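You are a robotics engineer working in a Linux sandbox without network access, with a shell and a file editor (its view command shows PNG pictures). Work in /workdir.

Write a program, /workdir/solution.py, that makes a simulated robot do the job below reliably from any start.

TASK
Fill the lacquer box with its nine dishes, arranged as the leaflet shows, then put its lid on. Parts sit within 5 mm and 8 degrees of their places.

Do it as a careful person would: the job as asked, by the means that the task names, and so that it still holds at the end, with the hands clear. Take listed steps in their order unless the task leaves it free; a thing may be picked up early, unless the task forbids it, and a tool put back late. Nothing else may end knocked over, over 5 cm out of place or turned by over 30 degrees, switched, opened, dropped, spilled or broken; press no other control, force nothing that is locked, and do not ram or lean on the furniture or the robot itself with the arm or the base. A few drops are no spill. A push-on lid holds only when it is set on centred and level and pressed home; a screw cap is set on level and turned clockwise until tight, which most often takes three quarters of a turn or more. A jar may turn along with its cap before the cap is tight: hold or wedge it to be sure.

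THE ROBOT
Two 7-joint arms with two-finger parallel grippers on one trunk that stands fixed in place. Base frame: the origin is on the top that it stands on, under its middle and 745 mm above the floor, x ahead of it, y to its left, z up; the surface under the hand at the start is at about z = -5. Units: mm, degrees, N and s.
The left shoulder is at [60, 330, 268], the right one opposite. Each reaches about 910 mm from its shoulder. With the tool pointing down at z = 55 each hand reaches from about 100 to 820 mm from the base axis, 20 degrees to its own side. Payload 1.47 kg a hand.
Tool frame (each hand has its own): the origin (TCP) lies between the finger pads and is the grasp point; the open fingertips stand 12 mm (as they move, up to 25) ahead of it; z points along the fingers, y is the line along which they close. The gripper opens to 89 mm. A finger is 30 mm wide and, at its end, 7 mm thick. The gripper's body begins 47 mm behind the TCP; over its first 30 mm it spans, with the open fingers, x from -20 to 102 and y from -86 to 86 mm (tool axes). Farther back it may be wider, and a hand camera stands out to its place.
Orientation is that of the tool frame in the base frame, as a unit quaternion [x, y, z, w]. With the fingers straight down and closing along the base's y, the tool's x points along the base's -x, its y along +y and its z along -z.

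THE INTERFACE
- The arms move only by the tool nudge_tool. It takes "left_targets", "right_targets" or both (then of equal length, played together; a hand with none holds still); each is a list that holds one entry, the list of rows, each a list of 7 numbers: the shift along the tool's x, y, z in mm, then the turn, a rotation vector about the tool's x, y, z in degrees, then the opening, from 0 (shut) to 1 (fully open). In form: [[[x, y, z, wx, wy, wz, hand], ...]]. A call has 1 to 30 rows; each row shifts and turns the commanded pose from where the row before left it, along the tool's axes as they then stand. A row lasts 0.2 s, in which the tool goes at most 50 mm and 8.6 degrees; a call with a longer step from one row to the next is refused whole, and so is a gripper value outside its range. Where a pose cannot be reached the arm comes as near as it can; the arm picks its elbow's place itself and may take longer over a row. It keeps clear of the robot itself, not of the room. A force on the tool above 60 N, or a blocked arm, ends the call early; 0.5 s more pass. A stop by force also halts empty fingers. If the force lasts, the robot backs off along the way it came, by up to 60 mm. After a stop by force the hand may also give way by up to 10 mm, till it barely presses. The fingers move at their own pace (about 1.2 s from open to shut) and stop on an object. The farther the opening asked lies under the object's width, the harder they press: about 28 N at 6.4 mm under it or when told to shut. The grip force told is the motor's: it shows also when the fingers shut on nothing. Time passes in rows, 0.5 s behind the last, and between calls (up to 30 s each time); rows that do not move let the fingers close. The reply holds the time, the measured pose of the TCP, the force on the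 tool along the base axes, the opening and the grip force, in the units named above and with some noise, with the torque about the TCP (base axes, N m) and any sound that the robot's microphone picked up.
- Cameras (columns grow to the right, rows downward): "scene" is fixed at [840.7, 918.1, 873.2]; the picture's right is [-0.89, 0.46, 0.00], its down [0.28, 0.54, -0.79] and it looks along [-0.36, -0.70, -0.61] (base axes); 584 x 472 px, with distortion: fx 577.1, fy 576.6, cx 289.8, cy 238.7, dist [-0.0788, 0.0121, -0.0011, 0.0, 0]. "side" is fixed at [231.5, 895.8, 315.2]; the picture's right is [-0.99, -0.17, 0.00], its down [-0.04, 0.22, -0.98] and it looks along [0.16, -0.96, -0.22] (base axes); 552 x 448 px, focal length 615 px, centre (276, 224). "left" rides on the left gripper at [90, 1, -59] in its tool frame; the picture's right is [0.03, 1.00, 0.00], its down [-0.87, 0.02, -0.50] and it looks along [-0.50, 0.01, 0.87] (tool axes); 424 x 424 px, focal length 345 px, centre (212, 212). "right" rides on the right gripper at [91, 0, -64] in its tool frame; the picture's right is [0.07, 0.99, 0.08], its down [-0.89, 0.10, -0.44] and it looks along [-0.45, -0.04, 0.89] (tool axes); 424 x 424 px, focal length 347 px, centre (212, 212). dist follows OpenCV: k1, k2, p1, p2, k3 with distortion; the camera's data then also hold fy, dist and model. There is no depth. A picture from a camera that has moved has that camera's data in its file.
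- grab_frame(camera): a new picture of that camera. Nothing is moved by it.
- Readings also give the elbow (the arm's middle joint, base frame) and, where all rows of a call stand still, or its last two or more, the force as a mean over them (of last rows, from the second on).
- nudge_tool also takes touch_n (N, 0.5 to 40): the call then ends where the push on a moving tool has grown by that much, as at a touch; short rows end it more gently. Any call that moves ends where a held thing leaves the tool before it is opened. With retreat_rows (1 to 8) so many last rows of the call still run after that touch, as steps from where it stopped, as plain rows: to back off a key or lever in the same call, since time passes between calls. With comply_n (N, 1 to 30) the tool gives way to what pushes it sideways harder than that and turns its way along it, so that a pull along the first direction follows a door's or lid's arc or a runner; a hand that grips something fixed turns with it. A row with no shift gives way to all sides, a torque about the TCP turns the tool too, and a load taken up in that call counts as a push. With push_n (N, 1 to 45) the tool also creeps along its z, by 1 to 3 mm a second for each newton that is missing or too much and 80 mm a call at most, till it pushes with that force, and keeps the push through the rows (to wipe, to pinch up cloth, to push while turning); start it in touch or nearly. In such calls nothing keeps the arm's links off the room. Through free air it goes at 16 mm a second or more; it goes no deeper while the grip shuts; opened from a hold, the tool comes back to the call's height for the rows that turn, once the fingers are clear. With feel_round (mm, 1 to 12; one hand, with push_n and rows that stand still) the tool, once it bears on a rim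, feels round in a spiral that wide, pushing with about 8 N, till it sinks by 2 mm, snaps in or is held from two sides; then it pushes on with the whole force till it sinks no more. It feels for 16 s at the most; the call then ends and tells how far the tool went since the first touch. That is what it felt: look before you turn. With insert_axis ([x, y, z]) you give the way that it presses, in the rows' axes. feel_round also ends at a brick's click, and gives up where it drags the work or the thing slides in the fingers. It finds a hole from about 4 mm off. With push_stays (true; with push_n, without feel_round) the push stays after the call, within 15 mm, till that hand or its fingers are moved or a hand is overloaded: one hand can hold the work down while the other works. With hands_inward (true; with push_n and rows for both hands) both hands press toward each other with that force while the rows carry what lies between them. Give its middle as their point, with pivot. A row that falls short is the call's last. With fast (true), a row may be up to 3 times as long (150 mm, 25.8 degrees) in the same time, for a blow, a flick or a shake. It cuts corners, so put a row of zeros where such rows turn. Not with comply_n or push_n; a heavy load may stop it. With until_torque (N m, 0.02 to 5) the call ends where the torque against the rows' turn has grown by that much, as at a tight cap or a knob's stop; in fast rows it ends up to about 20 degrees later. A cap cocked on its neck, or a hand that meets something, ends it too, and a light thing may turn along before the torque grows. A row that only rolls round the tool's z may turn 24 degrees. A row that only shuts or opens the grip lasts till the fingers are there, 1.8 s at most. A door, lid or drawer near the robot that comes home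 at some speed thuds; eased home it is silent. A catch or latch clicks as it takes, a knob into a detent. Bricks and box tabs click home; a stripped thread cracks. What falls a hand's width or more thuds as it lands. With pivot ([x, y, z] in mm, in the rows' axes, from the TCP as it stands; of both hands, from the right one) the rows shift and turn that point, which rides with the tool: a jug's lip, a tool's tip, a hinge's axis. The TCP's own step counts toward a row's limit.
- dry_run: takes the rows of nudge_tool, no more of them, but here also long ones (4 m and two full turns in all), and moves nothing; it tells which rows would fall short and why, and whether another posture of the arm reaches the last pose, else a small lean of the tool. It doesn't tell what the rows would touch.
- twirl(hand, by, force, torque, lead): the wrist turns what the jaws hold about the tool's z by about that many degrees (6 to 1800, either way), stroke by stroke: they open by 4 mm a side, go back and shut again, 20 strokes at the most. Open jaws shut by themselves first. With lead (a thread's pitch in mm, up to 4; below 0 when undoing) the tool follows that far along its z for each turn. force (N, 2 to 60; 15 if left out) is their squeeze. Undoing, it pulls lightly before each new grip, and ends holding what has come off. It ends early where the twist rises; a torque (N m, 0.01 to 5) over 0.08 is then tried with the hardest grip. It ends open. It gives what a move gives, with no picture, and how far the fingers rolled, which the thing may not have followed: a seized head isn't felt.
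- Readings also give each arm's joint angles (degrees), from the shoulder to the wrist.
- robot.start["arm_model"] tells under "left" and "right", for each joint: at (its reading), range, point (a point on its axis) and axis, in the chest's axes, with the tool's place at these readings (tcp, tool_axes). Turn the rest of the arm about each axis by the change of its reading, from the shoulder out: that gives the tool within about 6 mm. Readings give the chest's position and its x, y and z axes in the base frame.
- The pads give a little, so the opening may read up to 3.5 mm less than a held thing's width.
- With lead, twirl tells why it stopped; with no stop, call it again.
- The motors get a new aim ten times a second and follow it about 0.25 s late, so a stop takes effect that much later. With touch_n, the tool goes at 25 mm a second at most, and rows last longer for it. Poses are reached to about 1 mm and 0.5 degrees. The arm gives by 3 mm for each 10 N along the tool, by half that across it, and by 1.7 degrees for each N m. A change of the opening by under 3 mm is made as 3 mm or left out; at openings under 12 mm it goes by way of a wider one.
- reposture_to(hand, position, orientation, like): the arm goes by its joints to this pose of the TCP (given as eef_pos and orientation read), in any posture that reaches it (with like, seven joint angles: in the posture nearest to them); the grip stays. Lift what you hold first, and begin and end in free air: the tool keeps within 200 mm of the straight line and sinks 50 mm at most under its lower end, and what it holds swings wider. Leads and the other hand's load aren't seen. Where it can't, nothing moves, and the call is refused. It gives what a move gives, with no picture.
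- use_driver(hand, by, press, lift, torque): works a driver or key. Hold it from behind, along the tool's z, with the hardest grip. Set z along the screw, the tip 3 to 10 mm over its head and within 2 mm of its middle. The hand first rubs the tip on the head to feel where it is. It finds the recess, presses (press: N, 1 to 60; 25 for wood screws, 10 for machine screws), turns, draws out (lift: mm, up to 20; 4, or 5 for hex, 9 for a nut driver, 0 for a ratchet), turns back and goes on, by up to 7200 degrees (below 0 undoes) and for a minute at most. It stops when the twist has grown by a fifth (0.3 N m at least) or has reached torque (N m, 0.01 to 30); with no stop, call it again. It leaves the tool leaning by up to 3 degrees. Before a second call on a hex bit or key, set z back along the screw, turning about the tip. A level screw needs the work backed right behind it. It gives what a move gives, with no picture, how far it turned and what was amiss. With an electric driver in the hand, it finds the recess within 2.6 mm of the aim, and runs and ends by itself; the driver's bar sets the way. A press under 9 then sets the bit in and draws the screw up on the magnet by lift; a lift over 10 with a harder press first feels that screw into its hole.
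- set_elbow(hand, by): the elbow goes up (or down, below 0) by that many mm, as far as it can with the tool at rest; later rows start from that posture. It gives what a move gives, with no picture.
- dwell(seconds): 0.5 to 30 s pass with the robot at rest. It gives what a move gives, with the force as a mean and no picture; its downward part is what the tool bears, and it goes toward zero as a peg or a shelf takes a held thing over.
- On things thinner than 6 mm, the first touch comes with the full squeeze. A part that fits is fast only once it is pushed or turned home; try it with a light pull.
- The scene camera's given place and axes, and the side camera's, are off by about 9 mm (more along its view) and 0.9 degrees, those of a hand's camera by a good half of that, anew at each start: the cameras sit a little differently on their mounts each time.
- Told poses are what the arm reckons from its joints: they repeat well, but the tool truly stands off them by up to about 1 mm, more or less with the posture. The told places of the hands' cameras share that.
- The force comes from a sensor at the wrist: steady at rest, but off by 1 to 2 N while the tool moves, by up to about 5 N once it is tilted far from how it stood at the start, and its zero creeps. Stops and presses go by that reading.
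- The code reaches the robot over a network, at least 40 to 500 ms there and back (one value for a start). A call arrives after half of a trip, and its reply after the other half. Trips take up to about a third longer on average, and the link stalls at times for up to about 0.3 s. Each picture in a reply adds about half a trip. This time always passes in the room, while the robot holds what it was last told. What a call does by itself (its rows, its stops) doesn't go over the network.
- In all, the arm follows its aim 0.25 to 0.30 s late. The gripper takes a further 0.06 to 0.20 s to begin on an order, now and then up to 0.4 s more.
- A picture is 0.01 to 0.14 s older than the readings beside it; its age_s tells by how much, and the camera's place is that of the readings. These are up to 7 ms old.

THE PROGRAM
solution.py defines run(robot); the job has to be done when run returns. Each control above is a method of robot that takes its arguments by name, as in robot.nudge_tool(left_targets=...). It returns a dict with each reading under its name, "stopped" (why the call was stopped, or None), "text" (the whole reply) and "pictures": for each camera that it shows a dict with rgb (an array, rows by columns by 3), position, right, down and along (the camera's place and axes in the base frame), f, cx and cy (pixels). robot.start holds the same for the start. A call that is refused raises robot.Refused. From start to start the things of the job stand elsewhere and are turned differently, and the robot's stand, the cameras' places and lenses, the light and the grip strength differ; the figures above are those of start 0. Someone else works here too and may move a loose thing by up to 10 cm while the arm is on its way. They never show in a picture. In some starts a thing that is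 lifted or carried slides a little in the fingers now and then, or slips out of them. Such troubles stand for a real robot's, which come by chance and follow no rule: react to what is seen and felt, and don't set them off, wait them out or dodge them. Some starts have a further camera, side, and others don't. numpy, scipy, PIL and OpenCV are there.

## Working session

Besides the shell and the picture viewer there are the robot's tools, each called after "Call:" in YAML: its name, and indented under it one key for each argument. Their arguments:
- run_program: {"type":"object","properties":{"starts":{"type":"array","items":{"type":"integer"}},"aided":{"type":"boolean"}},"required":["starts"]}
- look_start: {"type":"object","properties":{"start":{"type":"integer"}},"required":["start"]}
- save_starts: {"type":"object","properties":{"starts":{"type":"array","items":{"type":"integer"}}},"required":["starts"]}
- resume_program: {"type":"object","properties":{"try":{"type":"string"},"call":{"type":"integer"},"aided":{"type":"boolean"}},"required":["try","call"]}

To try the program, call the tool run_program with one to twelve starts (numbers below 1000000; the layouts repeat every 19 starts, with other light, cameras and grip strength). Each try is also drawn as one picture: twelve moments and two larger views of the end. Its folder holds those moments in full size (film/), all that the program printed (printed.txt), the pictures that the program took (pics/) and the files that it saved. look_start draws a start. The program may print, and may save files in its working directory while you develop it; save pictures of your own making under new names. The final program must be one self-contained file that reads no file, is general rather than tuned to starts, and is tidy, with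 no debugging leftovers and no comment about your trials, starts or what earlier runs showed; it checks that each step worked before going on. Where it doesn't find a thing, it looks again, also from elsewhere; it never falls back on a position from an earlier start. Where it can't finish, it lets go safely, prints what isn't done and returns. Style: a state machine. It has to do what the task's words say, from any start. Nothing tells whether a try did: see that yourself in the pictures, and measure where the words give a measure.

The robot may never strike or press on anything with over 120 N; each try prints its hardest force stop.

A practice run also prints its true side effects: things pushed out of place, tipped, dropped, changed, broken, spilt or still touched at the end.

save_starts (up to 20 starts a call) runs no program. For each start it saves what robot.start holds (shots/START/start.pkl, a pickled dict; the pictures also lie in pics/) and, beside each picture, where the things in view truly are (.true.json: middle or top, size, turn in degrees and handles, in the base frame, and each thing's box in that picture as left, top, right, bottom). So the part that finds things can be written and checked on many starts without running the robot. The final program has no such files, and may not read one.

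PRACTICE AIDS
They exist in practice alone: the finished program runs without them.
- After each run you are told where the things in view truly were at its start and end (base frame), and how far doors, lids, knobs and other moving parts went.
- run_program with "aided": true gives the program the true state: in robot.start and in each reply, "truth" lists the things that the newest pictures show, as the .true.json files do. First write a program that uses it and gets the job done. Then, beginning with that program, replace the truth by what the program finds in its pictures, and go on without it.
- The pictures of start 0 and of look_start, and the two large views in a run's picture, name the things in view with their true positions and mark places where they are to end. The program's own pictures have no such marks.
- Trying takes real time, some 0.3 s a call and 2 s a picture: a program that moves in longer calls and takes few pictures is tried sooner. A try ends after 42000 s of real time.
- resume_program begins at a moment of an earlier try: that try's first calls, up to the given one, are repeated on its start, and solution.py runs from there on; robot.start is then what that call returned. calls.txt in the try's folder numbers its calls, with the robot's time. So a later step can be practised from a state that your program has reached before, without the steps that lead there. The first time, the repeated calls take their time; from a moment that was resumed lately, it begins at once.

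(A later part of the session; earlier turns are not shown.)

```bash
cd /workdir; ls; ls runs 2>/dev/null | tail -20; wc -l src/*.py; cat src/00_head.py src/10_geometry.py
```

```text
dev
pics
runs
shots
solution.py
src
start0
view
008_start18
008_start2
008_start3
008_start5
008_start7
008_start8
009_start13
010_start32
011_start21
011_start27
011_start34
012_start32
013_start38
013_start39
013_start40
013_start41
013_start42
013_start43
013_start44
013_start45
   36 src/00_head.py
  221 src/10_geometry.py
  412 src/20_vision.py
  252 src/30_arm.py
  175 src/40_table.py
   90 src/50_plan.py
  397 src/60_job.py
 1583 total
"""Fill the lacquer box with its nine dishes as the leaflet shows, then put the lid on.

The hand cameras survey the table, read the leaflet and calibrate themselves on the box. Each part
is then located, gripped, measured in the hand, lowered into its place by touch and checked.
Units are mm, degrees and N; poses are 4x4 matrices in the robot's base frame.
"""
import itertools
from collections import Counter, defaultdict
from dataclasses import dataclass, replace
from enum import Enum, auto

import cv2
import numpy as np
from scipy.ndimage import maximum_filter1d
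from scipy.optimize import least_squares, linear_sum_assignment
from scipy.spatial import ConvexHull
from scipy.spatial.distance import cdist
from scipy.spatial.transform import Rotation

# The set at nominal size; the actual size is measured. Octagons are given from middle to flat.
BOX_FOOT, BOX_FOOT_HEIGHT, BOX_FLOOR = 104.0, 7.0, 7.5
RIM_OUTER, RIM_INNER, RIM_HEIGHT = 96.0, 91.0, 21.0
DISH_LENGTH, DISH_WIDTH, DISH_HEIGHT, WALL = 58.4, 72.5, 32.0, 2.1
CUP_RADIUS, CUP_HEIGHT = 29.0, 47.0
LID_RADIUS, LID_HEIGHT, KNOB_RADIUS, KNOB_TOP = 101.5, 57.0, 13.0, 81.0
RING_RADIUS = 60.5

# Lightness, redness and yellowness of each wedge's filling.
FILLINGS = {
    "apricot dish": (-0.03, 0.35, 0.21), "berry dish": (0.0, 0.28, -0.26),
    "ginkgo dish": (-0.28, -0.34, 0.31), "jujube dish": (-0.52, 0.6, -0.08),
    "pollen dish": (0.13, -0.02, 0.32), "rice dish": (0.16, -0.12, -0.16),
    "sesame dish": (-0.68, -0.08, -0.12), "walnut dish": (-0.31, 0.24, 0.03),
}
# The order of the leaflet's steps, as slots counted clockwise from the top of its drawing.
SLOT_ORDER = (7, 0, 1, 2, 6, 5, 3, 4)
# ---------------------------------------------------------------- geometry

UP = np.array([0.0, 0.0, 1.0])


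def wrap(angle, period=360.0):
    return (angle + period / 2) % period - period / 2


def direction(angle):
    angle = np.radians(angle)
    return np.stack([np.cos(angle), np.sin(angle), np.zeros_like(angle)], -1)


def bearing(vector):
    return np.degrees(np.arctan2(vector[1], vector[0]))


def unit(vectors):
    return vectors / (np.linalg.norm(vectors, axis=-1, keepdims=True) + 1e-12)


def apart(a, b):
    """Horizontal distance between two points."""
    return float(np.hypot(a[0] - b[0], a[1] - b[1]))


def motion(step):
    """The pose for a shift (first three numbers) and a rotation vector (last three)."""
    pose = np.eye(4)
    pose[:3, :3] = cv2.Rodrigues(np.radians(np.asarray(step[3:6], float)))[0]
    pose[:3, 3] = step[:3]
    return pose


def frame(position=(0, 0, 0), yaw=0.0):
    return motion([*position, 0, 0, yaw])


def pose_from(position, axes):
    pose = frame(position)
    pose[:3, :3] = Rotation.from_matrix(np.transpose(axes)).as_matrix()
    return pose


def difference(a, b):
    """The shift and turn, in the axes of pose a, that lead to pose b."""
    step = np.linalg.inv(a) @ b
    return np.r_[step[:3, 3], Rotation.from_matrix(step[:3, :3]).as_rotvec(degrees=True)]


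def transform(pose, points):
    return np.asarray(points) @ pose[:3, :3].T + pose[:3, 3]


def raised(pose, height):
    return frame(UP * height) @ pose


def yaw_of(pose):
    return bearing(pose[:3, 0])


def tilt_of(pose):
    return np.degrees(np.arccos(np.clip(pose[2, 2], -1, 1)))


def polygon(radius, sides=8):
    return direction((np.arange(sides) + 0.5) * 360 / sides) * radius / np.cos(np.pi / sides)


def wedge(inset=0.0):
    """A dish's outline, its wide side toward +x."""
    x = DISH_LENGTH / 2 - inset
    wide = DISH_WIDTH / 2 - inset * (np.tan(np.pi / 8) + 1 / np.cos(np.pi / 8))
    narrow = wide - 2 * x * np.tan(np.pi / 8)
    return np.array([[x, -wide, 0], [x, wide, 0], [-x, narrow, 0], [-x, -narrow, 0]])


def prism(outline, top, bottom=0.0):
    return np.vstack([outline + UP * bottom, outline + UP * top])


def block(x, y, z):
    return np.array(list(itertools.product(x, y, z)), float)


def padded(corners, margin):
    """The corners of a convex solid that is grown by a margin."""
    return (corners[:, None] + margin * np.vstack([np.eye(3), -np.eye(3)])).reshape(-1, 3)


def outside(corners, points):
    """How far points lie beyond a convex solid as seen from above; negative within it."""
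    lines = ConvexHull(corners[:, :2]).equations
    return (points[..., :2] @ lines[:, :2].T + lines[:, 2]).max(-1)


def hidden_by(corners, points, eye, margin):
    """Which points a convex solid, grown by a margin, hides from the eye."""
    planes = ConvexHull(corners).equations
    start = points @ planes[:, :3].T + planes[:, 3] - margin
    slope = (eye - points) @ planes[:, :3].T + 1e-9
    cut = -start / slope
    return np.where(slope < 0, cut, 0).max(1) < np.where(slope > 0, cut, 1).min(1)


# ---------------------------------------------------------------- models of the things

class Shape:
    """An upright prism as points on its edges, each with its direction and its two faces."""

    def __init__(self, outline, height, period, spacing):
        self.outline, self.height, self.period, self.spacing = outline, height, period, spacing
        self.foot = outline
        self.solids = [prism(outline, height)]
        self.edges = np.zeros((0, 4, 3))
        self.add_loop(outline, height, UP, 1)

    @property
    def radius(self):
        return np.linalg.norm(self.foot, axis=1).max()

    def add_edge(self, a, b, face, other_face):
        count = max(2, round(np.linalg.norm(b - a) / self.spacing))
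        rows = [[a + (b - a) * (i + 0.7) / (count + 0.4), unit(b - a), face, other_face]
                for i in range(count)]
        self.edges = np.vstack([self.edges, rows])

    def add_loop(self, outline, z, face, wall):
        """A level loop of edges; wall is 1 for an outer wall, -1 for an inner one, 0 for inlay."""
        for a, b in zip(outline, np.roll(outline, -1, 0)):
            side = wall * np.cross(unit(b - a), UP) if wall else face
            self.add_edge(a + UP * z, b + UP * z, face, side)

    def add_walls(self):
        self.add_loop(self.outline, 0, -UP, 1)
        normals = np.cross(unit(np.roll(self.outline, -1, 0) - self.outline), UP)
        for corner, face, other_face in zip(self.outline, normals, np.roll(normals, 1, 0)):
            self.add_edge(corner, corner + UP * self.height, face, other_face)


def vessel_shape(outline, inner, filling, height, period):
    shape = Shape(outline, height, period, 4.5)
    shape.add_loop(inner, height, UP, -1)
    shape.add_walls()
    grid = block(np.arange(-36, 37, 2), np.arange(-36, 37, 2), [height - 3])
    shape.filling = grid[outside(filling, grid) < 0]
    return shape


def box_shape():
    shape = Shape(polygon(RIM_OUTER), RIM_HEIGHT, 45, 7.0)
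    shape.foot = polygon(BOX_FOOT)
    shape.add_loop(polygon(RIM_INNER), RIM_HEIGHT, UP, -1)
    shape.add_loop(shape.foot, BOX_FOOT_HEIGHT, UP, 1)
    shape.add_loop(shape.foot, 0, -UP, 1)
    return shape


def lid_shape():
    shape = Shape(polygon(LID_RADIUS), LID_HEIGHT, 45, 7.0)
    shape.add_walls()
    shape.solids.append(prism(polygon(KNOB_RADIUS + 1), KNOB_TOP, LID_HEIGHT))
    petals = ((0, 17.7, 37.3, 53.2, 10.4), (22.5, 44.5, 58.0, 67.6, 6.4))
    for (turn, near, middle, far, width), i in itertools.product(petals, range(8)):
        kite = [[near, 0, 0], [middle, -width, 0], [far, 0, 0], [middle, width, 0]]
        shape.add_loop(transform(frame(yaw=turn + 45 * i), kite), LID_HEIGHT, UP, 0)
    return shape


DISH = vessel_shape(wedge(), wedge(WALL), wedge(9), DISH_HEIGHT, 360)
CUP = vessel_shape(polygon(CUP_RADIUS), polygon(CUP_RADIUS - WALL), polygon(20), CUP_HEIGHT, 45)
BOX, LID = box_shape(), lid_shape()


class Thing:
    """A part of the set. Its pose is that of the middle of its underside."""

    def __init__(self, shape, pose, size, name=""):
        self.shape, self.pose, self.size, self.name = shape, pose, size, name
        self.quality = 0.0

    @property
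    def position(self):
        return self.pose[:3, 3]

    def points(self, nominal):
        return transform(self.pose, np.asarray(nominal) * self.size)

    def solids(self):
        return [self.points(corners) for corners in self.shape.solids]

    def at(self, pose):
        return Thing(self.shape, pose, self.size, self.name)


class Leaflet:
    """The standing card. Its pose is that of the middle of its lower edge, x facing the back."""

    ASPECT, LEAN, DEPTH = 0.73, np.radians(30), 0.46
    RING = 0.365, 0.16

    def __init__(self, pose, width):
        self.pose, self.width = pose, width

    def points(self, across, up):
        """Places on the page, in page widths: right of the middle and up from the lower edge."""
        across, up = np.broadcast_arrays(across, up)
        local = np.stack([up * np.sin(self.LEAN), -across, up * np.cos(self.LEAN)], -1)
        return transform(self.pose, local * self.width)

    def solids(self):
        page = self.points([-0.5, 0.5, -0.5, 0.5], [0, 0, self.ASPECT, self.ASPECT])
        strut = transform(self.pose, block([self.DEPTH], [-0.5, 0.5], [0]) * self.width)
        return [np.vstack([page, strut])]

    def wall(self):
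        """All that lies behind the leaflet, which is taken to be a wall."""
        behind = self.DEPTH * self.width + 50
        return transform(self.pose, block([behind, 900], [-1500, 1500], [0, 1500]))
```

```bash
cd /workdir; cat src/30_arm.py
```

```text
# ---------------------------------------------------------------- the arms

FULL_GAP, NEAR_REACH = 88.8, 230.0
MAST = [prism(polygon(53), 100), block([-70, 78], [-42, 42], [95, 125]),
        block([-60, 15], [-25, 25], [100, 900])]


def hand_pose(position, heading):
    """The tool pointing down, with its camera side toward a heading."""
    return frame(position, heading) @ np.diag([1.0, -1.0, -1.0, 1.0])


def viewpoint(target, heading, distance, pitch):
    """The tool pose whose camera looks at a target; a pitch of 28 looks straight down."""
    pose = hand_pose(target, heading) @ motion([0, 0, 0, 0, pitch, 0])
    return pose @ frame(np.array([0.42, 0, -0.91]) * distance - [90, 0, -61])


def fingertip(gap):
    """How far the fingertips stand ahead of the TCP at an opening."""
    gaps, lengths = [0, 22, 40, 56, 71, 80, 89], [24.8, 25.3, 24.4, 22.2, 18.7, 15.8, 12.2]
    return float(np.interp(gap, gaps, lengths))


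def hand_balls(gap):
    """The fingers, gripper, camera and wrist as balls (middle and radius) in the tool's axes."""
    tip, inner = fingertip(gap), gap / 2
    half = [(x, inner + 3.5, tip - 3.5, 3.5) for x in (-12, -6, 0, 6, 12)]
    half += [(x, inner + 6, tip - 15, 7) for x in (-5, 5)]
    half += [(0, inner + 10, tip - 50, 18), (0, 55, -78, 32)]
    middle = [(0, 0, -80, 36), (55, 0, -75, 26), (98, 0, -72, 27)]
    middle += [(0, 0, z, 55) for z in (-135, -185, -235)]
    return np.vstack([half, np.array(half) * [1, -1, 1, 1], middle])


class Space:
    """Convex obstacles that a hand has to keep clear of."""

    def __init__(self, solids):
        self.hulls = [ConvexHull(corners).equations for corners in solids]

    def clearance(self, balls, poses):
        """For each pose, the least distance of the balls from any obstacle."""
        middles = np.array([transform(pose, balls[:, :3]) for pose in poses])
        return np.min([((middles @ hull[:, :3].T + hull[:, 3]).max(2) - balls[:, 3]).min(1)
                       for hull in self.hulls], 0)


class Chain:
    """An arm's kinematics. Folding the wrist over (fold 1 or -1) reaches close to its base."""

    def __init__(self, model, chest):
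        self.start = np.array(model["at"])
        self.low, self.high = np.array(model["range"]).T
        self.pivots = transform(chest, model["point"])
        self.axes = unit(np.array(model["axis"]) @ chest[:3, :3].T)
        self.tool = chest @ pose_from(model["tcp"], model["tool_axes"])
        self.sense = np.sign(self.axes[0, 2])

    def forward(self, joints):
        """The tool's pose and each joint's pivot and axis."""
        pose, pivots, axes = np.eye(4), [], []
        for pivot, axis, change in zip(self.pivots, self.axes, joints - self.start):
            pivots.append(transform(pose, pivot))
            axes.append(pose[:3, :3] @ axis)
            pose[:3, :3] = pose[:3, :3] @ cv2.Rodrigues(axis * np.radians(change))[0]
            pose[:3, 3] = pivots[-1] - pose[:3, :3] @ pivot
        return pose @ self.tool, np.array(pivots), np.array(axes)

    def posture(self, goal, fold=0):
        """Joint angles for a pose, with the elbow up and clear of the limits; None if too far."""
        swing = bearing(goal[:3, 3] - self.pivots[0])
        roll = wrap(self.sense * (swing - yaw_of(goal)) - 140 * fold)
        joints = np.array([self.sense * swing, 0, 0, 140, 140 * fold, -25 if fold else 50, roll])
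        centring = np.array([0, 0, 1 / 30, 0, 1 / 120, 0, 0]) ** 2
        margins = np.array([25, 25, 25, 14, 25, 25, 25])
        for _ in range(60):
            tool, pivots, axes = self.forward(joints)
            turn = cv2.Rodrigues(goal[:3, :3] @ tool[:3, :3].T)[0].ravel()
            miss = np.r_[goal[:3, 3] - tool[:3, 3], 200 * turn]
            jacobian = np.radians(np.hstack([np.cross(axes, tool[:3, 3] - pivots), 200 * axes])).T
            excess = joints - np.clip(joints, self.low + margins, self.high - margins)
            barrier = (excess != 0) * (3 / margins) ** 2
            damping = np.diag(centring + barrier + 1e-3 + 1e-4 * (miss @ miss))
            step = np.linalg.solve(jacobian.T @ jacobian + damping,
                                   jacobian.T @ miss - centring * joints - barrier * excess)
            longest = np.abs(step).max()
            if longest < 0.2:
                break
            joints = np.clip(joints + step * min(1, 20 / longest), self.low + 1, self.high - 1)
        return joints if np.linalg.norm(miss) < 2 else None


class Arm:
    """One arm with its gripper and camera."""

    def __init__(self, rig, name):
        start = rig.robot.start
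        self.rig, self.name = rig, name
        self.side = 1 if name == "left" else -1
        chest = pose_from(start["chest position"], start["chest axes"])
        self.chain = Chain(start["arm_model"][name], chest)
        self.base = self.chain.pivots[0] * [1, 1, 0]
        self.mount = Mount()
        self.asked_gap = FULL_GAP
        self.fold = 0
        self.parked = False

    def reading(self, what):
        return np.array(self.rig.readings[f"{self.name}_{what}"], float)

    @property
    def tool(self):
        axes = Rotation.from_quat(self.reading("orientation")).as_matrix().T
        return pose_from(self.reading("eef_pos"), axes)

    @property
    def gap(self):
        return float(self.reading("finger_gap"))

    def finger_solids(self):
        tip, inner = fingertip(self.gap), self.gap / 2
        pieces = (block([-15.5, 15.5], [inner, inner + 7], [tip - 39, tip]),
                  block([-10, 10], [inner, inner + 13], [tip - 39, tip - 8]),
                  block([-15, 15], [inner - 8, inner + 24], [tip - 60, tip - 36]))
        return [transform(self.tool, piece * [1, side, 1]) for piece in pieces for side in (1, -1)]

    def column_solids(self):
        pieces = prism(polygon(63), 180), prism(polygon(105), 340, 180)
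        return [self.base + corners for corners in pieces]

    def link_solids(self):
        tool, pivots, _ = self.chain.forward(self.reading("joint angles"))
        links = [padded(pivots[pair], 85) for pair in ([1, 2], [3, 4], [5, 6])]
        return links + [transform(tool, block([-50, 125], [-86, 86], [-150, 25]))]

    def polar(self, pose, fold=0):
        """A pose as swing, radius and height about the arm's base, and the roll of the wrist."""
        swing = bearing(pose[:3, 3] - self.base)
        roll = wrap(yaw_of(pose) - swing - 140 * self.side * fold)
        return np.array([swing, apart(pose[:3, 3], self.base), pose[2, 3], roll])

    def pose_at(self, swing, radius, height, roll, fold=0):
        heading = swing + roll + 140 * self.side * fold
        return hand_pose(self.base + direction(swing) * radius + UP * height, heading)

    def arc(self, start, goal, height, bulge, delay):
        """Level poses that swing round the arm's base, from above one pose to above another."""
        first, last = self.polar(start, self.fold), self.polar(goal, self.fold)
        swing, radius, _, roll = last - first
        length = np.hypot(np.radians(swing) * max(first[1], last[1]), abs(radius) + 3 * abs(bulge))
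        poses = []
        for share in np.linspace(0, 1, 2 + int(max(length / 30, abs(swing + roll) / 7.5))):
            swing, radius, _, roll = first + (last - first) * [share, share, 0, share ** delay]
            radius += bulge * np.sin(np.pi * share)
            poses.append(self.pose_at(swing, radius, height, roll, self.fold))
        return poses

    def route(self, start, goal, space, balls, margin=14.0):
        """The lowest way between two poses that keeps clear of the obstacles; None if none does."""
        ends = list(zip((start, goal), space.clearance(balls, [start, goal])))
        nearest = min(NEAR_REACH, self.polar(start)[1], self.polar(goal)[1]) - 1
        lifts, bulges, delays = (0, 15, 30, 50, 80, 140, 220, 300), (0, 70, -70), (1, 0.5, 2.5)
        for lift, bulge, delay in itertools.product(lifts, bulges, delays):
            poses = self.arc(start, goal, max(start[2, 3], goal[2, 3]) + lift, bulge, delay)
            places = np.array(poses)[:, :3, 3]
            needed = np.min([room - 1 + 0.15 * np.linalg.norm((places - end[:3, 3])[:, :2], axis=1)
                             for end, room in ends], 0)
            if (min(apart(place, self.base) for place in places) > nearest and places[0, 2] < 480
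                    and (space.clearance(balls, poses) > np.minimum(needed, margin)).all()):
                return poses + [goal]
        return None

    def rows(self, poses, pace, turn=8.0):
        rows, here = [], self.tool
        for goal in poses:
            step = difference(here, goal)
            count = int(max(np.linalg.norm(step[:3]) / pace, np.linalg.norm(step[3:]) / turn)) + 1
            for remaining in range(count, 0, -1):
                step = difference(here, goal) / remaining
                here = here @ motion(step)
                rows.append([*step.tolist(), self.asked_gap / FULL_GAP])
        return rows

    def send(self, rows, **options):
        """Play rows; tells whether they ran without a stop."""
        for first in range(0, len(rows), 30):
            targets = {f"{self.name}_targets": [rows[first:first + 30]]}
            self.rig.readings = self.rig.robot.nudge_tool(**targets, **options)
            if self.rig.readings["stopped"]:
                return False
        return True

    def move(self, *poses, pace=40.0, **options):
        """Go through the poses in straight lines; tells whether the last one was reached."""
        finished = self.send(self.rows(poses, pace), **options)
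        return finished and np.abs(difference(self.tool, poses[-1])).max() < 5

    def can_follow(self, poses):
        rows = self.rows(poses[::-1][::1 + len(poses) // 30][::-1], 1e4, 360)
        return "short" not in self.rig.robot.dry_run(**{f"{self.name}_targets": [rows]})["text"]

    def set_gap(self, gap):
        self.asked_gap = float(np.clip(gap, 0, FULL_GAP))
        self.send([[0, 0, 0, 0, 0, 0, self.asked_gap / FULL_GAP]] * 3)

    def reaches(self, goal, fold=0):
        _, radius, _, roll = self.polar(goal, fold)
        return radius < 760 and abs(roll) < 170 and self.chain.posture(goal, fold) is not None

    def straighten(self):
        """Bring the elbow and wrist back to their preferred posture if they have drifted."""
        joints, wanted = self.reading("joint angles"), self.chain.posture(self.tool, self.fold)
        if wanted is not None and np.abs(wanted - joints).max() > 15:
            halfway = self.chain.forward((joints + wanted) / 2)[0]
            if np.abs(difference(self.tool, halfway)).max() < 0.2 * (self.tool[2, 3] - 100):
                self.reposture(self.tool, self.fold)

    def reposture(self, goal, fold=0):
        """Go to a pose by the joints, in the posture that the kinematics prefer."""
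        joints = self.chain.posture(goal, fold)
        if joints is None:
            return False
        try:
            self.rig.readings = self.rig.robot.reposture_to(
                hand=self.name, position=goal[:3, 3].tolist(), like=joints.tolist(),
                orientation=Rotation.from_matrix(goal[:3, :3]).as_quat().tolist())
        except self.rig.robot.Refused:
            return False
        self.fold = fold
        return True

    def look(self):
        picture = self.rig.robot.grab_frame(camera=self.name)["pictures"][self.name]
        own = self.finger_solids() + self.link_solids()[:1]
        return View(picture, self.mount, own + self.rig.solids(self))


class Rig:
    """The robot: its two arms and their newest readings."""

    def __init__(self, robot):
        self.robot, self.readings = robot, robot.start
        self.arms = [Arm(self, "left"), Arm(self, "right")]

    def other(self, arm):
        return self.arms[1 - self.arms.index(arm)]

    def solids(self, arm):
        """The parts of the robot that can be in one hand's way."""
        other = self.other(arm)
        return MAST + arm.column_solids() + other.column_solids() + other.link_solids()
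```

```bash
cd /workdir; cat src/40_table.py src/50_plan.py
```

```text
# ---------------------------------------------------------------- what stands where

FOUND, CONFIRMED = 0.52, 0.42
CUP_NAME, LID_NAME = "pine nut cup", "lid"
SHAPES = {LID_NAME: LID, CUP_NAME: CUP, **dict.fromkeys(FILLINGS, DISH)}


class Table:
    """What is known of the leaflet, the box and the parts."""

    def __init__(self, rig):
        self.fixtures = [MAST[0]] + [arm.base + prism(polygon(62, 4), 15) for arm in rig.arms]
        self.leaflet = self.box = None
        self.parts, self.places, self.lost = {}, {}, {}

    @property
    def level(self):
        return self.box.position[2] if self.box else -5.0

    def missing(self):
        return [name for name in SHAPES if name not in self.parts]

    def forget(self, part):
        self.parts.pop(part.name, None)
        self.lost[part.name] = part

    def solids(self, without=None):
        things = [self.leaflet, self.box, *self.parts.values()]
        return [solid for thing in things if thing and thing is not without for solid in thing.solids()]

    def obstacles(self, without=None):
        """All that a hand may meet; while a part is missing it may be anywhere on the table."""
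        top = self.level + (KNOB_TOP + 10 if self.missing() else 0)
        surface = block([-600, 1400], [-1400, 1400], [top - 200, top])
        return self.solids(without) + [surface] + ([self.leaflet.wall()] if self.leaflet else [])

    def in_box(self, without=None):
        """The dishes that stand in the box or lie on it."""
        return [part for part in self.parts.values() if part is not without and part.shape is not LID
                and apart(part.position, self.box.position) < (BOX_FOOT + 25) * part.size]

    def arrange(self, ring):
        """Lay out the places in the box, the top of the drawing on the side toward the leaflet."""
        turn = 45 * round((yaw_of(self.leaflet.pose) - yaw_of(self.box.pose)) / 45)
        size = self.box.size
        slot = frame(np.array([RING_RADIUS, 0, BOX_FLOOR]) * size)
        self.places = {ring[i]: frame(yaw=turn - 45 * i) @ slot for i in SLOT_ORDER}
        self.places[CUP_NAME] = frame(UP * BOX_FLOOR * size)
        self.places[LID_NAME] = frame(UP * BOX_FOOT_HEIGHT * size)

    def seated(self, name):
        if name not in self.parts or name not in self.places:
            return False
        part = self.parts[name]
        error = np.linalg.inv(self.box.pose @ self.places[name]) @ part.pose
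        turn = abs(wrap(yaw_of(error), part.shape.period))
        return np.linalg.norm(error[:3, 3]) < 4.2 and max(turn, tilt_of(error)) < 5

    def crowded_side(self, name):
        """1 or -1 if a dish's place has a neighbour only on its +y or its -y side, else 0."""
        to_place = np.linalg.inv(self.places[name])
        offsets = [(to_place @ self.places[other])[:3, 3] for other in FILLINGS
                   if other != name and self.seated(other)]
        return sum(np.sign(offset[1]) for offset in offsets if np.linalg.norm(offset) < 55)

    def move_box(self, seen, held=None):
        change = seen.pose @ np.linalg.inv(self.box.pose)
        for thing in [*self.in_box(held), self.box]:
            thing.pose = change @ thing.pose

    def find_box(self, views):
        """Find the empty box, of unknown size, by its outline and its red floor."""
        def likeness(box):
            floor = box.points(block(range(-60, 61, 15), range(-60, 61, 15), [BOX_FLOOR]))
            red, green, _ = np.vstack([view.colours(floor)[view.sees(floor)] for view in views]).T
            return box.quality * (red > 1.6 * green + 10).sum() / (len(red) + 1)

        chart = Chart((380, 0), (430, 650), 4, self.fixtures)
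        sizes = np.arange(0.92, 1.1, 0.04)
        boxes = find_outlines(BOX, sizes, views, self.leaflet.solids(), chart, self.level, 4)
        self.box = max((box for box in boxes if likeness(box) > 0.08), key=likeness, default=None)

    def follow_box(self, views, held=None):
        """Measure the box again, also if it has been moved; tells whether it was found."""
        def measure(guess, reach):
            change = guess.pose @ np.linalg.inv(self.box.pose)
            dishes = [transform(change, part.solids()[0]) for part in self.in_box(held)]
            return refit(guess, views, reach, dishes + in_the_way)

        in_the_way = self.leaflet.solids() + (held.solids() if held else [])
        tries = [measure(self.box, [7, 7, 0, 0, 0, 4])]
        if tries[0].quality < FOUND:
            chart = Chart(self.box.position, (270, 270), 4, self.fixtures)
            guesses = find_outlines(BOX, [self.box.size], views, in_the_way, chart, self.level, 3)
            tries += [measure(guess, [18, 18, 0, 0, 0, 9]) for guess in guesses]
        best = max(tries, key=lambda box: box.quality)
        if best.quality < (CONFIRMED if best is tries[0] else FOUND):
            return False
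        turned = yaw_of(best.pose) - yaw_of(self.box.pose)
        best.pose = best.pose @ frame(yaw=wrap(turned, 45) - turned)
        if best is not tries[0] and self.in_box(held):
            best = min((best.at(best.pose @ frame(yaw=turn)) for turn in (0, 45, -45)),
                       key=lambda box: self.colour_misfit(box, views, held))
        self.move_box(best, held)
        return True

    def colour_misfit(self, box, views, held):
        """How ill the fillings match if the box and its dishes stand at this pose."""
        change = box.pose @ np.linalg.inv(self.box.pose)
        return sum(self.misfit(part.at(change @ part.pose), views, []) for part in self.in_box(held))

    @staticmethod
    def misfit(part, views, solids):
        seen = filling_tone(part, views, solids) if part.shape is DISH else None
        return 0.3 if seen is None else np.linalg.norm(seen - FILLINGS[part.name])

    def follow_part(self, part, views, reach):
        """Measure a part again near where it should be; tells whether it is there."""
        solids = self.solids(part)
        seen = refit(part, views, reach, solids)
        if seen.quality < CONFIRMED or self.misfit(seen, views, solids) > 0.55:
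            return False
        part.pose = seen.pose
        return True

    def find_parts(self, views):
        """Find missing parts that stand free on the table, and name the dishes by their filling."""
        for shape, cell, slack, count in ((LID, 4, 20, 3), (CUP, 3, 8, 5), (DISH, 3, 8, 16)):
            names = [name for name in self.missing() if SHAPES[name] is shape]
            if not names:
                continue
            solids = self.solids()
            chart = Chart((380, 0), (540, 850), cell, solids + self.fixtures + [self.leaflet.wall()])
            found = []
            for guess in find_outlines(shape, [self.box.size], views, solids, chart, self.level, count):
                thing = fit(guess, views, [slack, slack, 0, 0, 0, 12], solids)
                if thing.quality > FOUND and mostly_seen(thing, views, solids):
                    thing.quality += guess.quality
                    found.append(thing)
            found = [a for a in found if not any(
                b.quality > a.quality and apart(a.position, b.position) < 40 for b in found)]
            misfits = np.zeros((len(found), len(names)))
            for row, thing in zip(misfits, found if shape is DISH else []):
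                seen = filling_tone(thing, views, solids)
                row[:] = 9 if seen is None else cdist([seen], [FILLINGS[name] for name in names])
            costs = 4 * misfits ** 2 - np.array([thing.quality for thing in found])[:, None]
            for i, j in zip(*linear_sum_assignment(costs)):
                if misfits[i, j] < 0.4:
                    self.add(found[i], names[j])

    def add(self, part, name):
        part.name = name
        self.parts[name] = part
        self.lost.pop(name, None)

    def find_fallen(self, name, views):
        pass

    def free_spots(self, part):
        """Places with room for a part, within the area that the things show to be table."""
        solids = self.solids(part) + self.fixtures
        spots = Chart((350, 0), (400, 700), 20).grid.reshape(-1, 3)
        area = np.vstack(solids + part.solids())
        room = np.min([outside(corners, spots) - 25 for corners in solids] + [-outside(area, spots)], 0)
        return spots[room > part.shape.radius * part.size] + UP * self.level

    def way_in(self, part, outline):
        """The shift that leaves an outline most room between the rim and the other dishes."""
        steps = np.arange(-7, 7.1, 0.35)
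        shifts = block(steps, steps, [0])
        points = outline + shifts[:, None]
        rooms = [outside(other.solids()[0], points).min(1) for other in self.in_box(part)]
        rooms.append(-outside(self.box.points(polygon(RIM_INNER)), points).max(1))
        merit = np.minimum(np.min(rooms, 0), 3.5) - 0.03 * np.linalg.norm(shifts, axis=1)
        return shifts[merit.argmax()]
# ---------------------------------------------------------------- choosing hand and grip

# For each shape: the width between the pads, and the height of the fingertips on it.
GRIPS = {DISH: (DISH_LENGTH, DISH_HEIGHT - 15), CUP: (2 * CUP_RADIUS, CUP_HEIGHT - 12),
         LID: (2 * KNOB_RADIUS, KNOB_TOP - 19)}


@dataclass
class Transfer:
    """How one hand takes a part to its place in the box, or to a spot on the table on the way."""

    arm: Arm
    turn: float
    hold: np.ndarray
    fold: int
    target: np.ndarray = None
    final: bool = True

    @property
    def key(self):
        return self.arm.name, self.turn, round(yaw_of(self.hold)), self.fold, self.final


class Planner:
    """Finds a transfer for one part that is in reach and leaves room for the hand."""

    def __init__(self, rig, table, part, failed):
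        self.rig, self.table, self.part, self.failed = rig, table, part, failed
        self.width, height = np.array(GRIPS[part.shape]) * part.size
        fixed = MAST + [solid for arm in rig.arms for solid in arm.column_solids()]
        self.space = Space(table.obstacles(part) + fixed)
        self.turns = range(0, 360, part.shape.period)
        self.place, side, headings = table.places[part.name], 0, [90]
        if part.shape is DISH:
            # Dishes are packed against the rim and their neighbour, the fingers kept off that side.
            side, headings = table.crowded_side(part.name), [90, -90]
            self.place = self.place @ frame([1.0, 0.9 * side, 0])
        self.holds = [hand_pose([0, -3.5 * side, height + fingertip(self.width)], heading)
                      for heading in headings]
        self.known = {}

    def strain(self, arm, tool, fold, spare):
        """How awkward a tool pose is; infinite if it is out of reach or has no room."""
        key = arm.name, fold, spare, *tool.round(2).ravel()
            balls = hand_balls(self.width + spare)
            _, radius, _, roll = arm.polar(tool, fold)
            room = self.space.clearance(balls[balls[:, 3] > 20], [tool])[0]
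            usable = (room > 8 and self.space.clearance(balls, [tool])[0] > -1
                      and arm.reaches(tool, fold) and arm.reaches(raised(tool, 70), fold))
            cost = ((radius - 440) / 250) ** 4 + (roll / 170) ** 4 + (max(45 - room, 0) / 25) ** 2
            self.known[key] = cost if usable else np.inf

    def pick_ups(self, folds, final):
        options = []
        for arm, turn, hold, fold in itertools.product(self.rig.arms, self.turns, self.holds, folds):
            transfer = Transfer(arm, turn, hold, fold, final=final)
            cost = self.strain(arm, self.part.pose @ frame(yaw=turn) @ hold, fold, 8)
            if cost < np.inf and transfer.key not in self.failed:
                options.append((cost + 0.25 * arm.parked, transfer))
        return sorted(options, key=lambda option: option[0])

    def direct(self):
        best, least = None, np.inf
        for (cost, transfer), turn in itertools.product(self.pick_ups([0], True), self.turns):
            target = self.place @ frame(yaw=turn)
            cost += self.strain(transfer.arm, self.table.box.pose @ target @ transfer.hold, 0, 8)
            if cost < least:
                best, least = replace(transfer, target=target), cost
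        return best

    def relay(self):
        """A transfer to a free spot from which a hand can comfortably take the part to its place."""
        place = (self.table.box.pose @ self.place)[:3, 3]
        finisher = min(self.rig.arms, key=lambda arm: abs(apart(arm.base, place) - 460))
        spots = [spot for spot in self.table.free_spots(self.part)
                 if 255 < apart(spot, finisher.base) < 620]
        spots.sort(key=lambda spot: apart(spot, self.part.position) + 0.3 * apart(spot, place))
        for folds in ([0], [1, -1]):
            for _, transfer in self.pick_ups(folds, False):
                arm, hold, fold = transfer.arm, transfer.hold, transfer.fold
                roll = arm.polar(self.part.pose @ frame(yaw=transfer.turn) @ hold, fold)[3]
                roll = roll + 140 * arm.side * fold if fold else np.copysign(80, roll)
                for spot in spots:
                    if 240 < apart(spot, arm.base) < (340 if fold else 660):
                        target = frame(spot, bearing(spot - arm.base) + roll - yaw_of(hold))
                        if self.strain(arm, target @ hold, fold, 8) < 2.5:
                            return replace(transfer, target=target)
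        return None
```

```bash
cd /workdir; cat src/60_job.py
```

```text
# ---------------------------------------------------------------- the job

class State(Enum):
    SURVEY = auto()
    CALIBRATE = auto()
    READ_LEAFLET = auto()
    SEARCH = auto()
    CHOOSE = auto()
    APPROACH = auto()
    GRIP = auto()
    CARRY = auto()
    ALIGN = auto()
    LOWER = auto()
    RELEASE = auto()
    RECOVER = auto()
    INSPECT = auto()
    FINISH = auto()
    END = auto()


class Job:
    """The state machine: each state is the method of that name, which returns the next state."""

    STATIONS = ((-29, 265), (65, 300), (10, 450), (-65, 270))
    VISITS = {State.SURVEY: 4, State.CALIBRATE: 4, State.SEARCH: 20, State.CHOOSE: 50}
    TRIES_PER_PART, TRIES_TO_LOWER = 8, 7

    def __init__(self, robot):
        self.rig = Rig(robot)
        self.table = Table(self.rig)
        self.views = []
        self.part = self.transfer = None
        self.tries, self.failed = Counter(), defaultdict(set)
        self.visits = Counter()
        self.blocked = 0

    def run(self):
        state = State.SURVEY
        while state is not State.END:
            self.visits[state] += 1
            if self.visits[state] > self.VISITS.get(state, np.inf):
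                state = State.FINISH
            state = getattr(self, state.name.lower())()

    # ---- moving and looking

    def space(self, arm, load=None):
        return Space(self.table.obstacles(load) + self.rig.solids(arm))

    def travel(self, arm, goal, load=None):
        """Take a hand, with its load if it has one, to a pose; tells whether it got there."""
        balls = hand_balls(max(arm.gap, arm.asked_gap))
        if load:
            points = transform(np.linalg.inv(self.transfer.hold), load.shape.edges[::3, 0] * load.size)
            balls = np.vstack([balls, np.pad(points, ((0, 0), (0, 1)))])
        for _ in range(2):
            route = arm.route(arm.tool, goal, self.space(arm, load), balls)
            if route is None:
                return False
            arm.parked = False
            arrived = arm.move(*route)
            if not load:
                arm.straighten()
            if arrived or (load and not self.holding()):
                return arrived
        return False

    def roomy(self, arm, goal):
        return (apart(goal[:3, 3], arm.base) > NEAR_REACH
                and self.space(arm).clearance(hand_balls(FULL_GAP), [goal])[0] > 20 and arm.reaches(goal))

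    def park(self, arm):
        for swing, roll in itertools.product((50, 75, 25, 0), (-90, 90, -135, 135)):
            goal = arm.pose_at(swing * arm.side, 240, 330, roll * arm.side)
            if arm.parked or (self.roomy(arm, goal) and self.travel(arm, goal)):
                arm.parked = True
                return

    def refold(self, arm, fold, near):
        """Fold or unfold the wrist, at a place near a pose where the hand has room to swing."""
        swing = arm.polar(near)[0]
        for height, aside in itertools.product((200, 300), (0, 20, -20, 45, -45, 70, -70)):
            door = arm.pose_at(swing + aside, 260, height, yaw_of(near) - swing)
            if arm.fold == fold:
                break
            ends = [arm.chain.posture(door, state) for state in (arm.fold, fold)]
            if any(joints is None for joints in ends):
                continue
            sweep = [arm.chain.forward(joints)[0] for joints in np.linspace(*ends, 15)]
            if (self.space(arm).clearance(hand_balls(FULL_GAP), sweep).min() > 15
                    and self.travel(arm, door)):
                arm.reposture(door, fold)
        return arm.fold == fold

    def look_at(self, arm, target, heading, distance, pitch=0.0):
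        """A view of a point, from the side nearest to a heading that the hand can get to."""
        arm.asked_gap = FULL_GAP
        for turn in sorted(range(-160, 181, 20), key=abs):
            goal = viewpoint(target, heading + turn, distance, pitch)
            if self.roomy(arm, goal) and self.travel(arm, goal):
                return [arm.look()]
        return []

    def look_around(self, swing, radius):
        """Views all round from a station high above the table, by each hand on its own side."""
        views = []
        for arm in self.rig.arms:
            arm.asked_gap = FULL_GAP
            self.travel(arm, arm.pose_at(swing * arm.side, radius, 430, -144 * arm.side))
        for arm, roll in itertools.product(self.rig.arms, range(-144, 145, 72)):
            goal = arm.pose_at(swing * arm.side, radius, 430, roll * arm.side)
            if self.roomy(arm, goal) and self.travel(arm, goal):
                views.append(arm.look())
        return views

    def arm_for(self, point):
        """The hand best placed to work at a point; the other one makes room."""
        arm = min(self.rig.arms, key=lambda arm: abs(apart(arm.base, point) - 430) + 150 * arm.parked)
        self.park(self.rig.other(arm))
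        return arm

    # ---- the part in the hand

    @property
    def width(self):
        return GRIPS[self.part.shape][0] * self.part.size

    @property
    def goal(self):
        """The pose at which the part is to be set down."""
        return self.table.box.pose @ self.transfer.target if self.transfer.final else self.transfer.target

    def above_goal(self, height, shift=(0, 0, 0)):
        return frame(UP * height + shift) @ self.goal @ self.transfer.hold

    def hover_height(self):
        if not self.transfer.final:
            return 25.0
        return (CUP_HEIGHT if self.part.shape is LID else DISH_HEIGHT) * self.part.size + 20

    def holding(self):
        """Whether the part is still between the fingers; its pose is kept with the hand's."""
        arm = self.transfer.arm
        self.part.pose = arm.tool @ np.linalg.inv(self.transfer.hold)
        return arm.gap > arm.asked_gap + 2.5

    # ---- states

    def survey(self):
        """Find the leaflet and the box."""
        self.views = self.look_around(*self.STATIONS[(self.visits[State.SURVEY] - 1) // 2 * 2])
        leaflet, contrast = find_leaflet(self.views, Chart((450, 0), (550, 800), 8), self.table.level)
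        if contrast < 0.22:
            return State.SURVEY
        self.table.leaflet = leaflet
        self.table.find_box(self.views)
        return State.CALIBRATE if self.table.box else State.SURVEY

    def calibrate(self):
        """Look at the box from several sides with each hand, to correct its camera's mount."""
        box = self.table.box
        rounds = ((120, 260, 22), (60, 300, -15), (0, 330, 0), (-60, 260, 22), (-120, 300, -15))
        for arm in self.rig.arms:
            if arm.mount.calibrated:
                continue
            self.park(self.rig.other(arm))
            for roll, distance, pitch in rounds:
                heading = bearing(box.position - arm.base) + roll * arm.side
                self.views += self.look_at(arm, box.position, heading, distance, pitch)
            if not calibrate(box, [view for view in self.views if view.mount is arm.mount]):
                return State.SURVEY
        return State.READ_LEAFLET

    def read_leaflet(self):
        """Read the arrangement until it is clear from two views more than any other reading."""
        leaflet = self.table.leaflet
        for turn in (0, 25, -25, 50, None):
            rings = Counter(filter(None, (read_ring(leaflet, view) for view in self.views)))
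            for ring, votes in rings.items():
                if 2 * votes - rings.total() >= 2:
                    self.table.arrange(ring)
                    self.table.find_parts(self.views)
                    return State.SEARCH
            if turn is not None:
                drawing = leaflet.points(*Leaflet.RING)
                heading = yaw_of(leaflet.pose) + 180 + turn
                self.views += self.look_at(self.arm_for(drawing), drawing, heading, 330, -15)
        print("The leaflet could not be read.")
        return State.FINISH

    def search(self):
        """Look for missing parts where they last were, then all over the table."""
        table = self.table
        for name in list(table.lost):
            views = []
            for turn, distance in ((0, 330), (110, 300), (-110, 380)):
                if name not in table.lost:
                    break
                spot = table.lost[name].position * [1, 1, 0]
                arm = self.arm_for(spot)
                views += self.look_at(arm, spot, bearing(spot - arm.base) + turn, distance, 8)
                if views and apart(spot, table.box.position) < 200:
                    table.follow_box(views)
                table.find_parts(views)
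                if name in table.lost and len(views) > 1:
                    table.find_fallen(name, views)
        for station in self.STATIONS[0 if table.lost else 1:]:
            if table.missing():
                table.find_parts(self.look_around(*station))
        if table.missing():
            print("Not found:", ", ".join(table.missing()))
            return State.FINISH
        return State.CHOOSE

    def choose(self):
        """Take the next part in the leaflet's order, but first any that lies wrongly in the box."""
        table = self.table
        strays = sorted(table.in_box(), key=lambda part: -part.position[2])
        waiting = [part for part in strays + [table.parts[name] for name in table.places]
                   if not table.seated(part.name)]
        if not waiting:
            return State.FINISH
        self.part = part = waiting[0]
        self.tries[part.name] += 1
        planner = Planner(self.rig, table, part, self.failed[part.name])
        self.transfer = planner.direct() or planner.relay()
        if not self.transfer or self.tries[part.name] > self.TRIES_PER_PART:
            print(f"Found no way to put the {part.name} in its place.")
            return State.FINISH
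        return State.APPROACH

    def approach(self):
        """Go above the part, see exactly where it is and check that the arm can go on from there."""
        part, transfer, arm = self.part, self.transfer, self.transfer.arm
        self.park(self.rig.other(arm))
        grip = part.pose @ frame(yaw=transfer.turn) @ transfer.hold
        above = grip @ frame([0, 0, -70])
        arm.asked_gap = max(self.width + 20, 70)
        ready = self.refold(arm, transfer.fold, above) and self.travel(arm, above)
        if ready:
            if not self.table.follow_part(part, [arm.look()], [10, 10, 0, 0, 0, 8]):
                self.table.forget(part)
                return State.RECOVER
            hover = self.above_goal(self.hover_height())
            ready = arm.can_follow([grip, *arm.arc(grip, hover, hover[2, 3], 0, 1), self.above_goal(0)])
        if not ready:
            self.failed[part.name].add(transfer.key)
            self.refold(arm, 0, arm.tool)
            return State.CHOOSE
        part.pose = part.pose @ frame(yaw=transfer.turn)
        return State.GRIP

    def grip(self):
        """Lower the fingers round the part, stopping at any touch, and close them on it."""
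        part, arm = self.part, self.transfer.arm
        grip, space = part.pose @ self.transfer.hold, self.space(arm, part)
        arm.asked_gap = self.width + next(
            (spare for spare in (16, 12) if space.clearance(hand_balls(self.width + spare), [grip])[0] > 3), 8)
        arm.move(grip @ frame([0, 0, -36]), pace=12)
        if arm.move(grip @ frame([0, 0, -26]), grip, pace=4, touch_n=4):
            arm.set_gap(self.width - 9)
            if abs(arm.gap - self.width) < 4:
                self.failed[part.name].clear()
                self.blocked = 0
                return State.CARRY
        self.table.forget(part)
        return State.RECOVER

    def carry(self):
        """Lift the part and bring it above its goal."""
        arm = self.transfer.arm
        lift = CUP_HEIGHT if self.part in self.table.in_box() else 15
        arrived = (arm.move(raised(arm.tool, lift), pace=8)
                   and self.travel(arm, self.above_goal(self.hover_height()), self.part))
        if not self.holding():
            self.table.forget(self.part)
            return State.RECOVER
        return State.ALIGN if arrived else self.set_aside()

    def set_aside(self):
        """Give up the present goal for the nearest free spot on the table."""
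        arm, part = self.transfer.arm, self.part
        self.tries[part.name] += 1
        spots = [spot for spot in self.table.free_spots(part) if 240 < apart(spot, arm.base) < 650
                 and apart(spot, self.goal[:3, 3]) > 60]
        if not spots or self.tries[part.name] > self.TRIES_PER_PART + 2:
            arm.move(raised(arm.tool, self.table.level - part.position[2] - 5), pace=3, touch_n=3)
            self.table.forget(part)
            return State.RECOVER
        spot = min(spots, key=lambda spot: apart(spot, part.position))
        swung = bearing(spot - arm.base) - bearing(part.position - arm.base)
        self.transfer = replace(self.transfer, target=frame(spot, yaw_of(part.pose) + swung), final=False)
        self.blocked = 0
        return State.CARRY

    def align(self):
        """See how the part now lies in the fingers, and where the box now is."""
        part, table, arm = self.part, self.table, self.transfer.arm
        view = arm.look()
        seen = refit(part, [view], [1, 8, 15, 14, 0.5, 1])
        if seen.quality > 0.3:
            part.pose = seen.pose
            self.transfer.hold = np.linalg.inv(seen.pose) @ arm.tool
        if not self.transfer.final:
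            return State.LOWER
        if part.shape is not LID:
            box = fit(table.box, [view], [2.5, 2.5, 0, 0, 0, 1], table.solids(table.box))
            if box.quality > CONFIRMED and np.abs(difference(box.pose, table.box.pose)).max() < 3:
                table.move_box(box, part)
                return State.LOWER
        helper, before = self.rig.other(arm), table.box.pose
        found = False
        for turn in (40, -40):
            heading = bearing(helper.base - table.box.position) + turn * helper.side
            found = found or table.follow_box(self.look_at(helper, table.box.position, heading, 470, -18), part)
        if not found or apart(before[:3, 3], table.box.position) > 10:
            self.park(helper)
            return State.CARRY if found else self.set_aside()
        return State.LOWER

    def lower(self):
        """Feel the way down where there is most room, slide into the place and set the part down."""
        part, arm = self.part, self.transfer.arm
        hover = self.hover_height()
        first = second = direction(137.0 * self.blocked) * min(0.7 * max(self.blocked - 1, 0), 2.5)
        if self.transfer.final and part.shape is not LID:
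            outline = part.at(self.goal).points(Shape(part.shape.outline, 0, 0, 2.0).edges[:, 0])
            first = second = first + self.table.way_in(part, outline)
            if part.shape is DISH:
                inward = -self.goal[:3, 0]
                second = first + inward * max(5.0 - first @ inward, 0)
        entry = hover - 16
        path = [(entry, first), (entry - 11, first), (entry - 16, second), (2.5, second)]
        path = path if self.transfer.final else [(2.5, first)]
        free = all(arm.move(*[self.above_goal(*point) for point in points], pace=3, touch_n=3)
                   for points in (path[:1], path[1:]) if points)
        if free:
            arm.move(self.above_goal(2.0, second * (part.shape is LID)), pace=2)
            arm.move(raised(arm.tool, -8), pace=1, touch_n=6 if part.shape is LID else 3)
        if not self.holding():
            self.table.forget(part)
            return State.RECOVER
        if free or part.position[2] - self.goal[2, 3] < 4:
            return State.RELEASE
        self.blocked += 1
        arm.move(raised(arm.tool, self.goal[2, 3] + hover - part.position[2]), pace=8)
        if not self.holding():
            self.table.forget(part)
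            return State.RECOVER
        return State.ALIGN if self.blocked < self.TRIES_TO_LOWER else self.set_aside()

    def release(self):
        """Open the fingers a little and draw them out straight up."""
        part, arm = self.part, self.transfer.arm
        part.pose = frame([*part.position[:2], self.goal[2, 3]], yaw_of(part.pose))
        arm.set_gap(self.width + 8)
        arm.move(raised(arm.tool, 45), pace=12)
        self.refold(arm, 0, arm.tool)
        return State.INSPECT

    def recover(self):
        """Let go of whatever is between the fingers and back off upward."""
        arm = self.transfer.arm
        arm.set_gap(max(arm.gap + 4, self.width + 8))
        arm.move(raised(arm.tool, max(self.table.level + 150 - arm.tool[2, 3], 0)), pace=15)
        self.refold(arm, 0, arm.tool)
        return State.SEARCH

    def inspect(self):
        """Look at the box and measure all that is in it or on it."""
        table, lid = self.table, self.table.parts[LID_NAME]
        arm = self.arm_for(table.box.position)
        closed = apart(lid.position, table.box.position) < BOX_FOOT
        doubtful = [lid] if closed else table.in_box()
        for turn, distance in ((0, 255), (100, 400)):
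            views = self.look_at(arm, table.box.position + UP * 20, yaw_of(arm.tool) + turn, distance, 12)
            if closed or table.follow_box(views):
                reach = [5, 5, 16, 5, 5, 4] if closed else [4, 4, 0, 0, 0, 5]
                doubtful = [part for part in doubtful if not table.follow_part(part, views, reach)]
                if not doubtful:
                    return State.CHOOSE
        for part in doubtful:
            table.forget(part)
        return State.SEARCH

    def finish(self):
        """Take the hands clear and tell what is not done."""
        for arm in self.rig.arms:
            arm.asked_gap = FULL_GAP
            self.park(arm)
        undone = [name for name in SHAPES if not self.table.seated(name)]
        print("Not in place: " + ", ".join(undone) if undone else "The box is filled and its lid is on.")
        return State.END


def run(robot):
    Job(robot).run()
```

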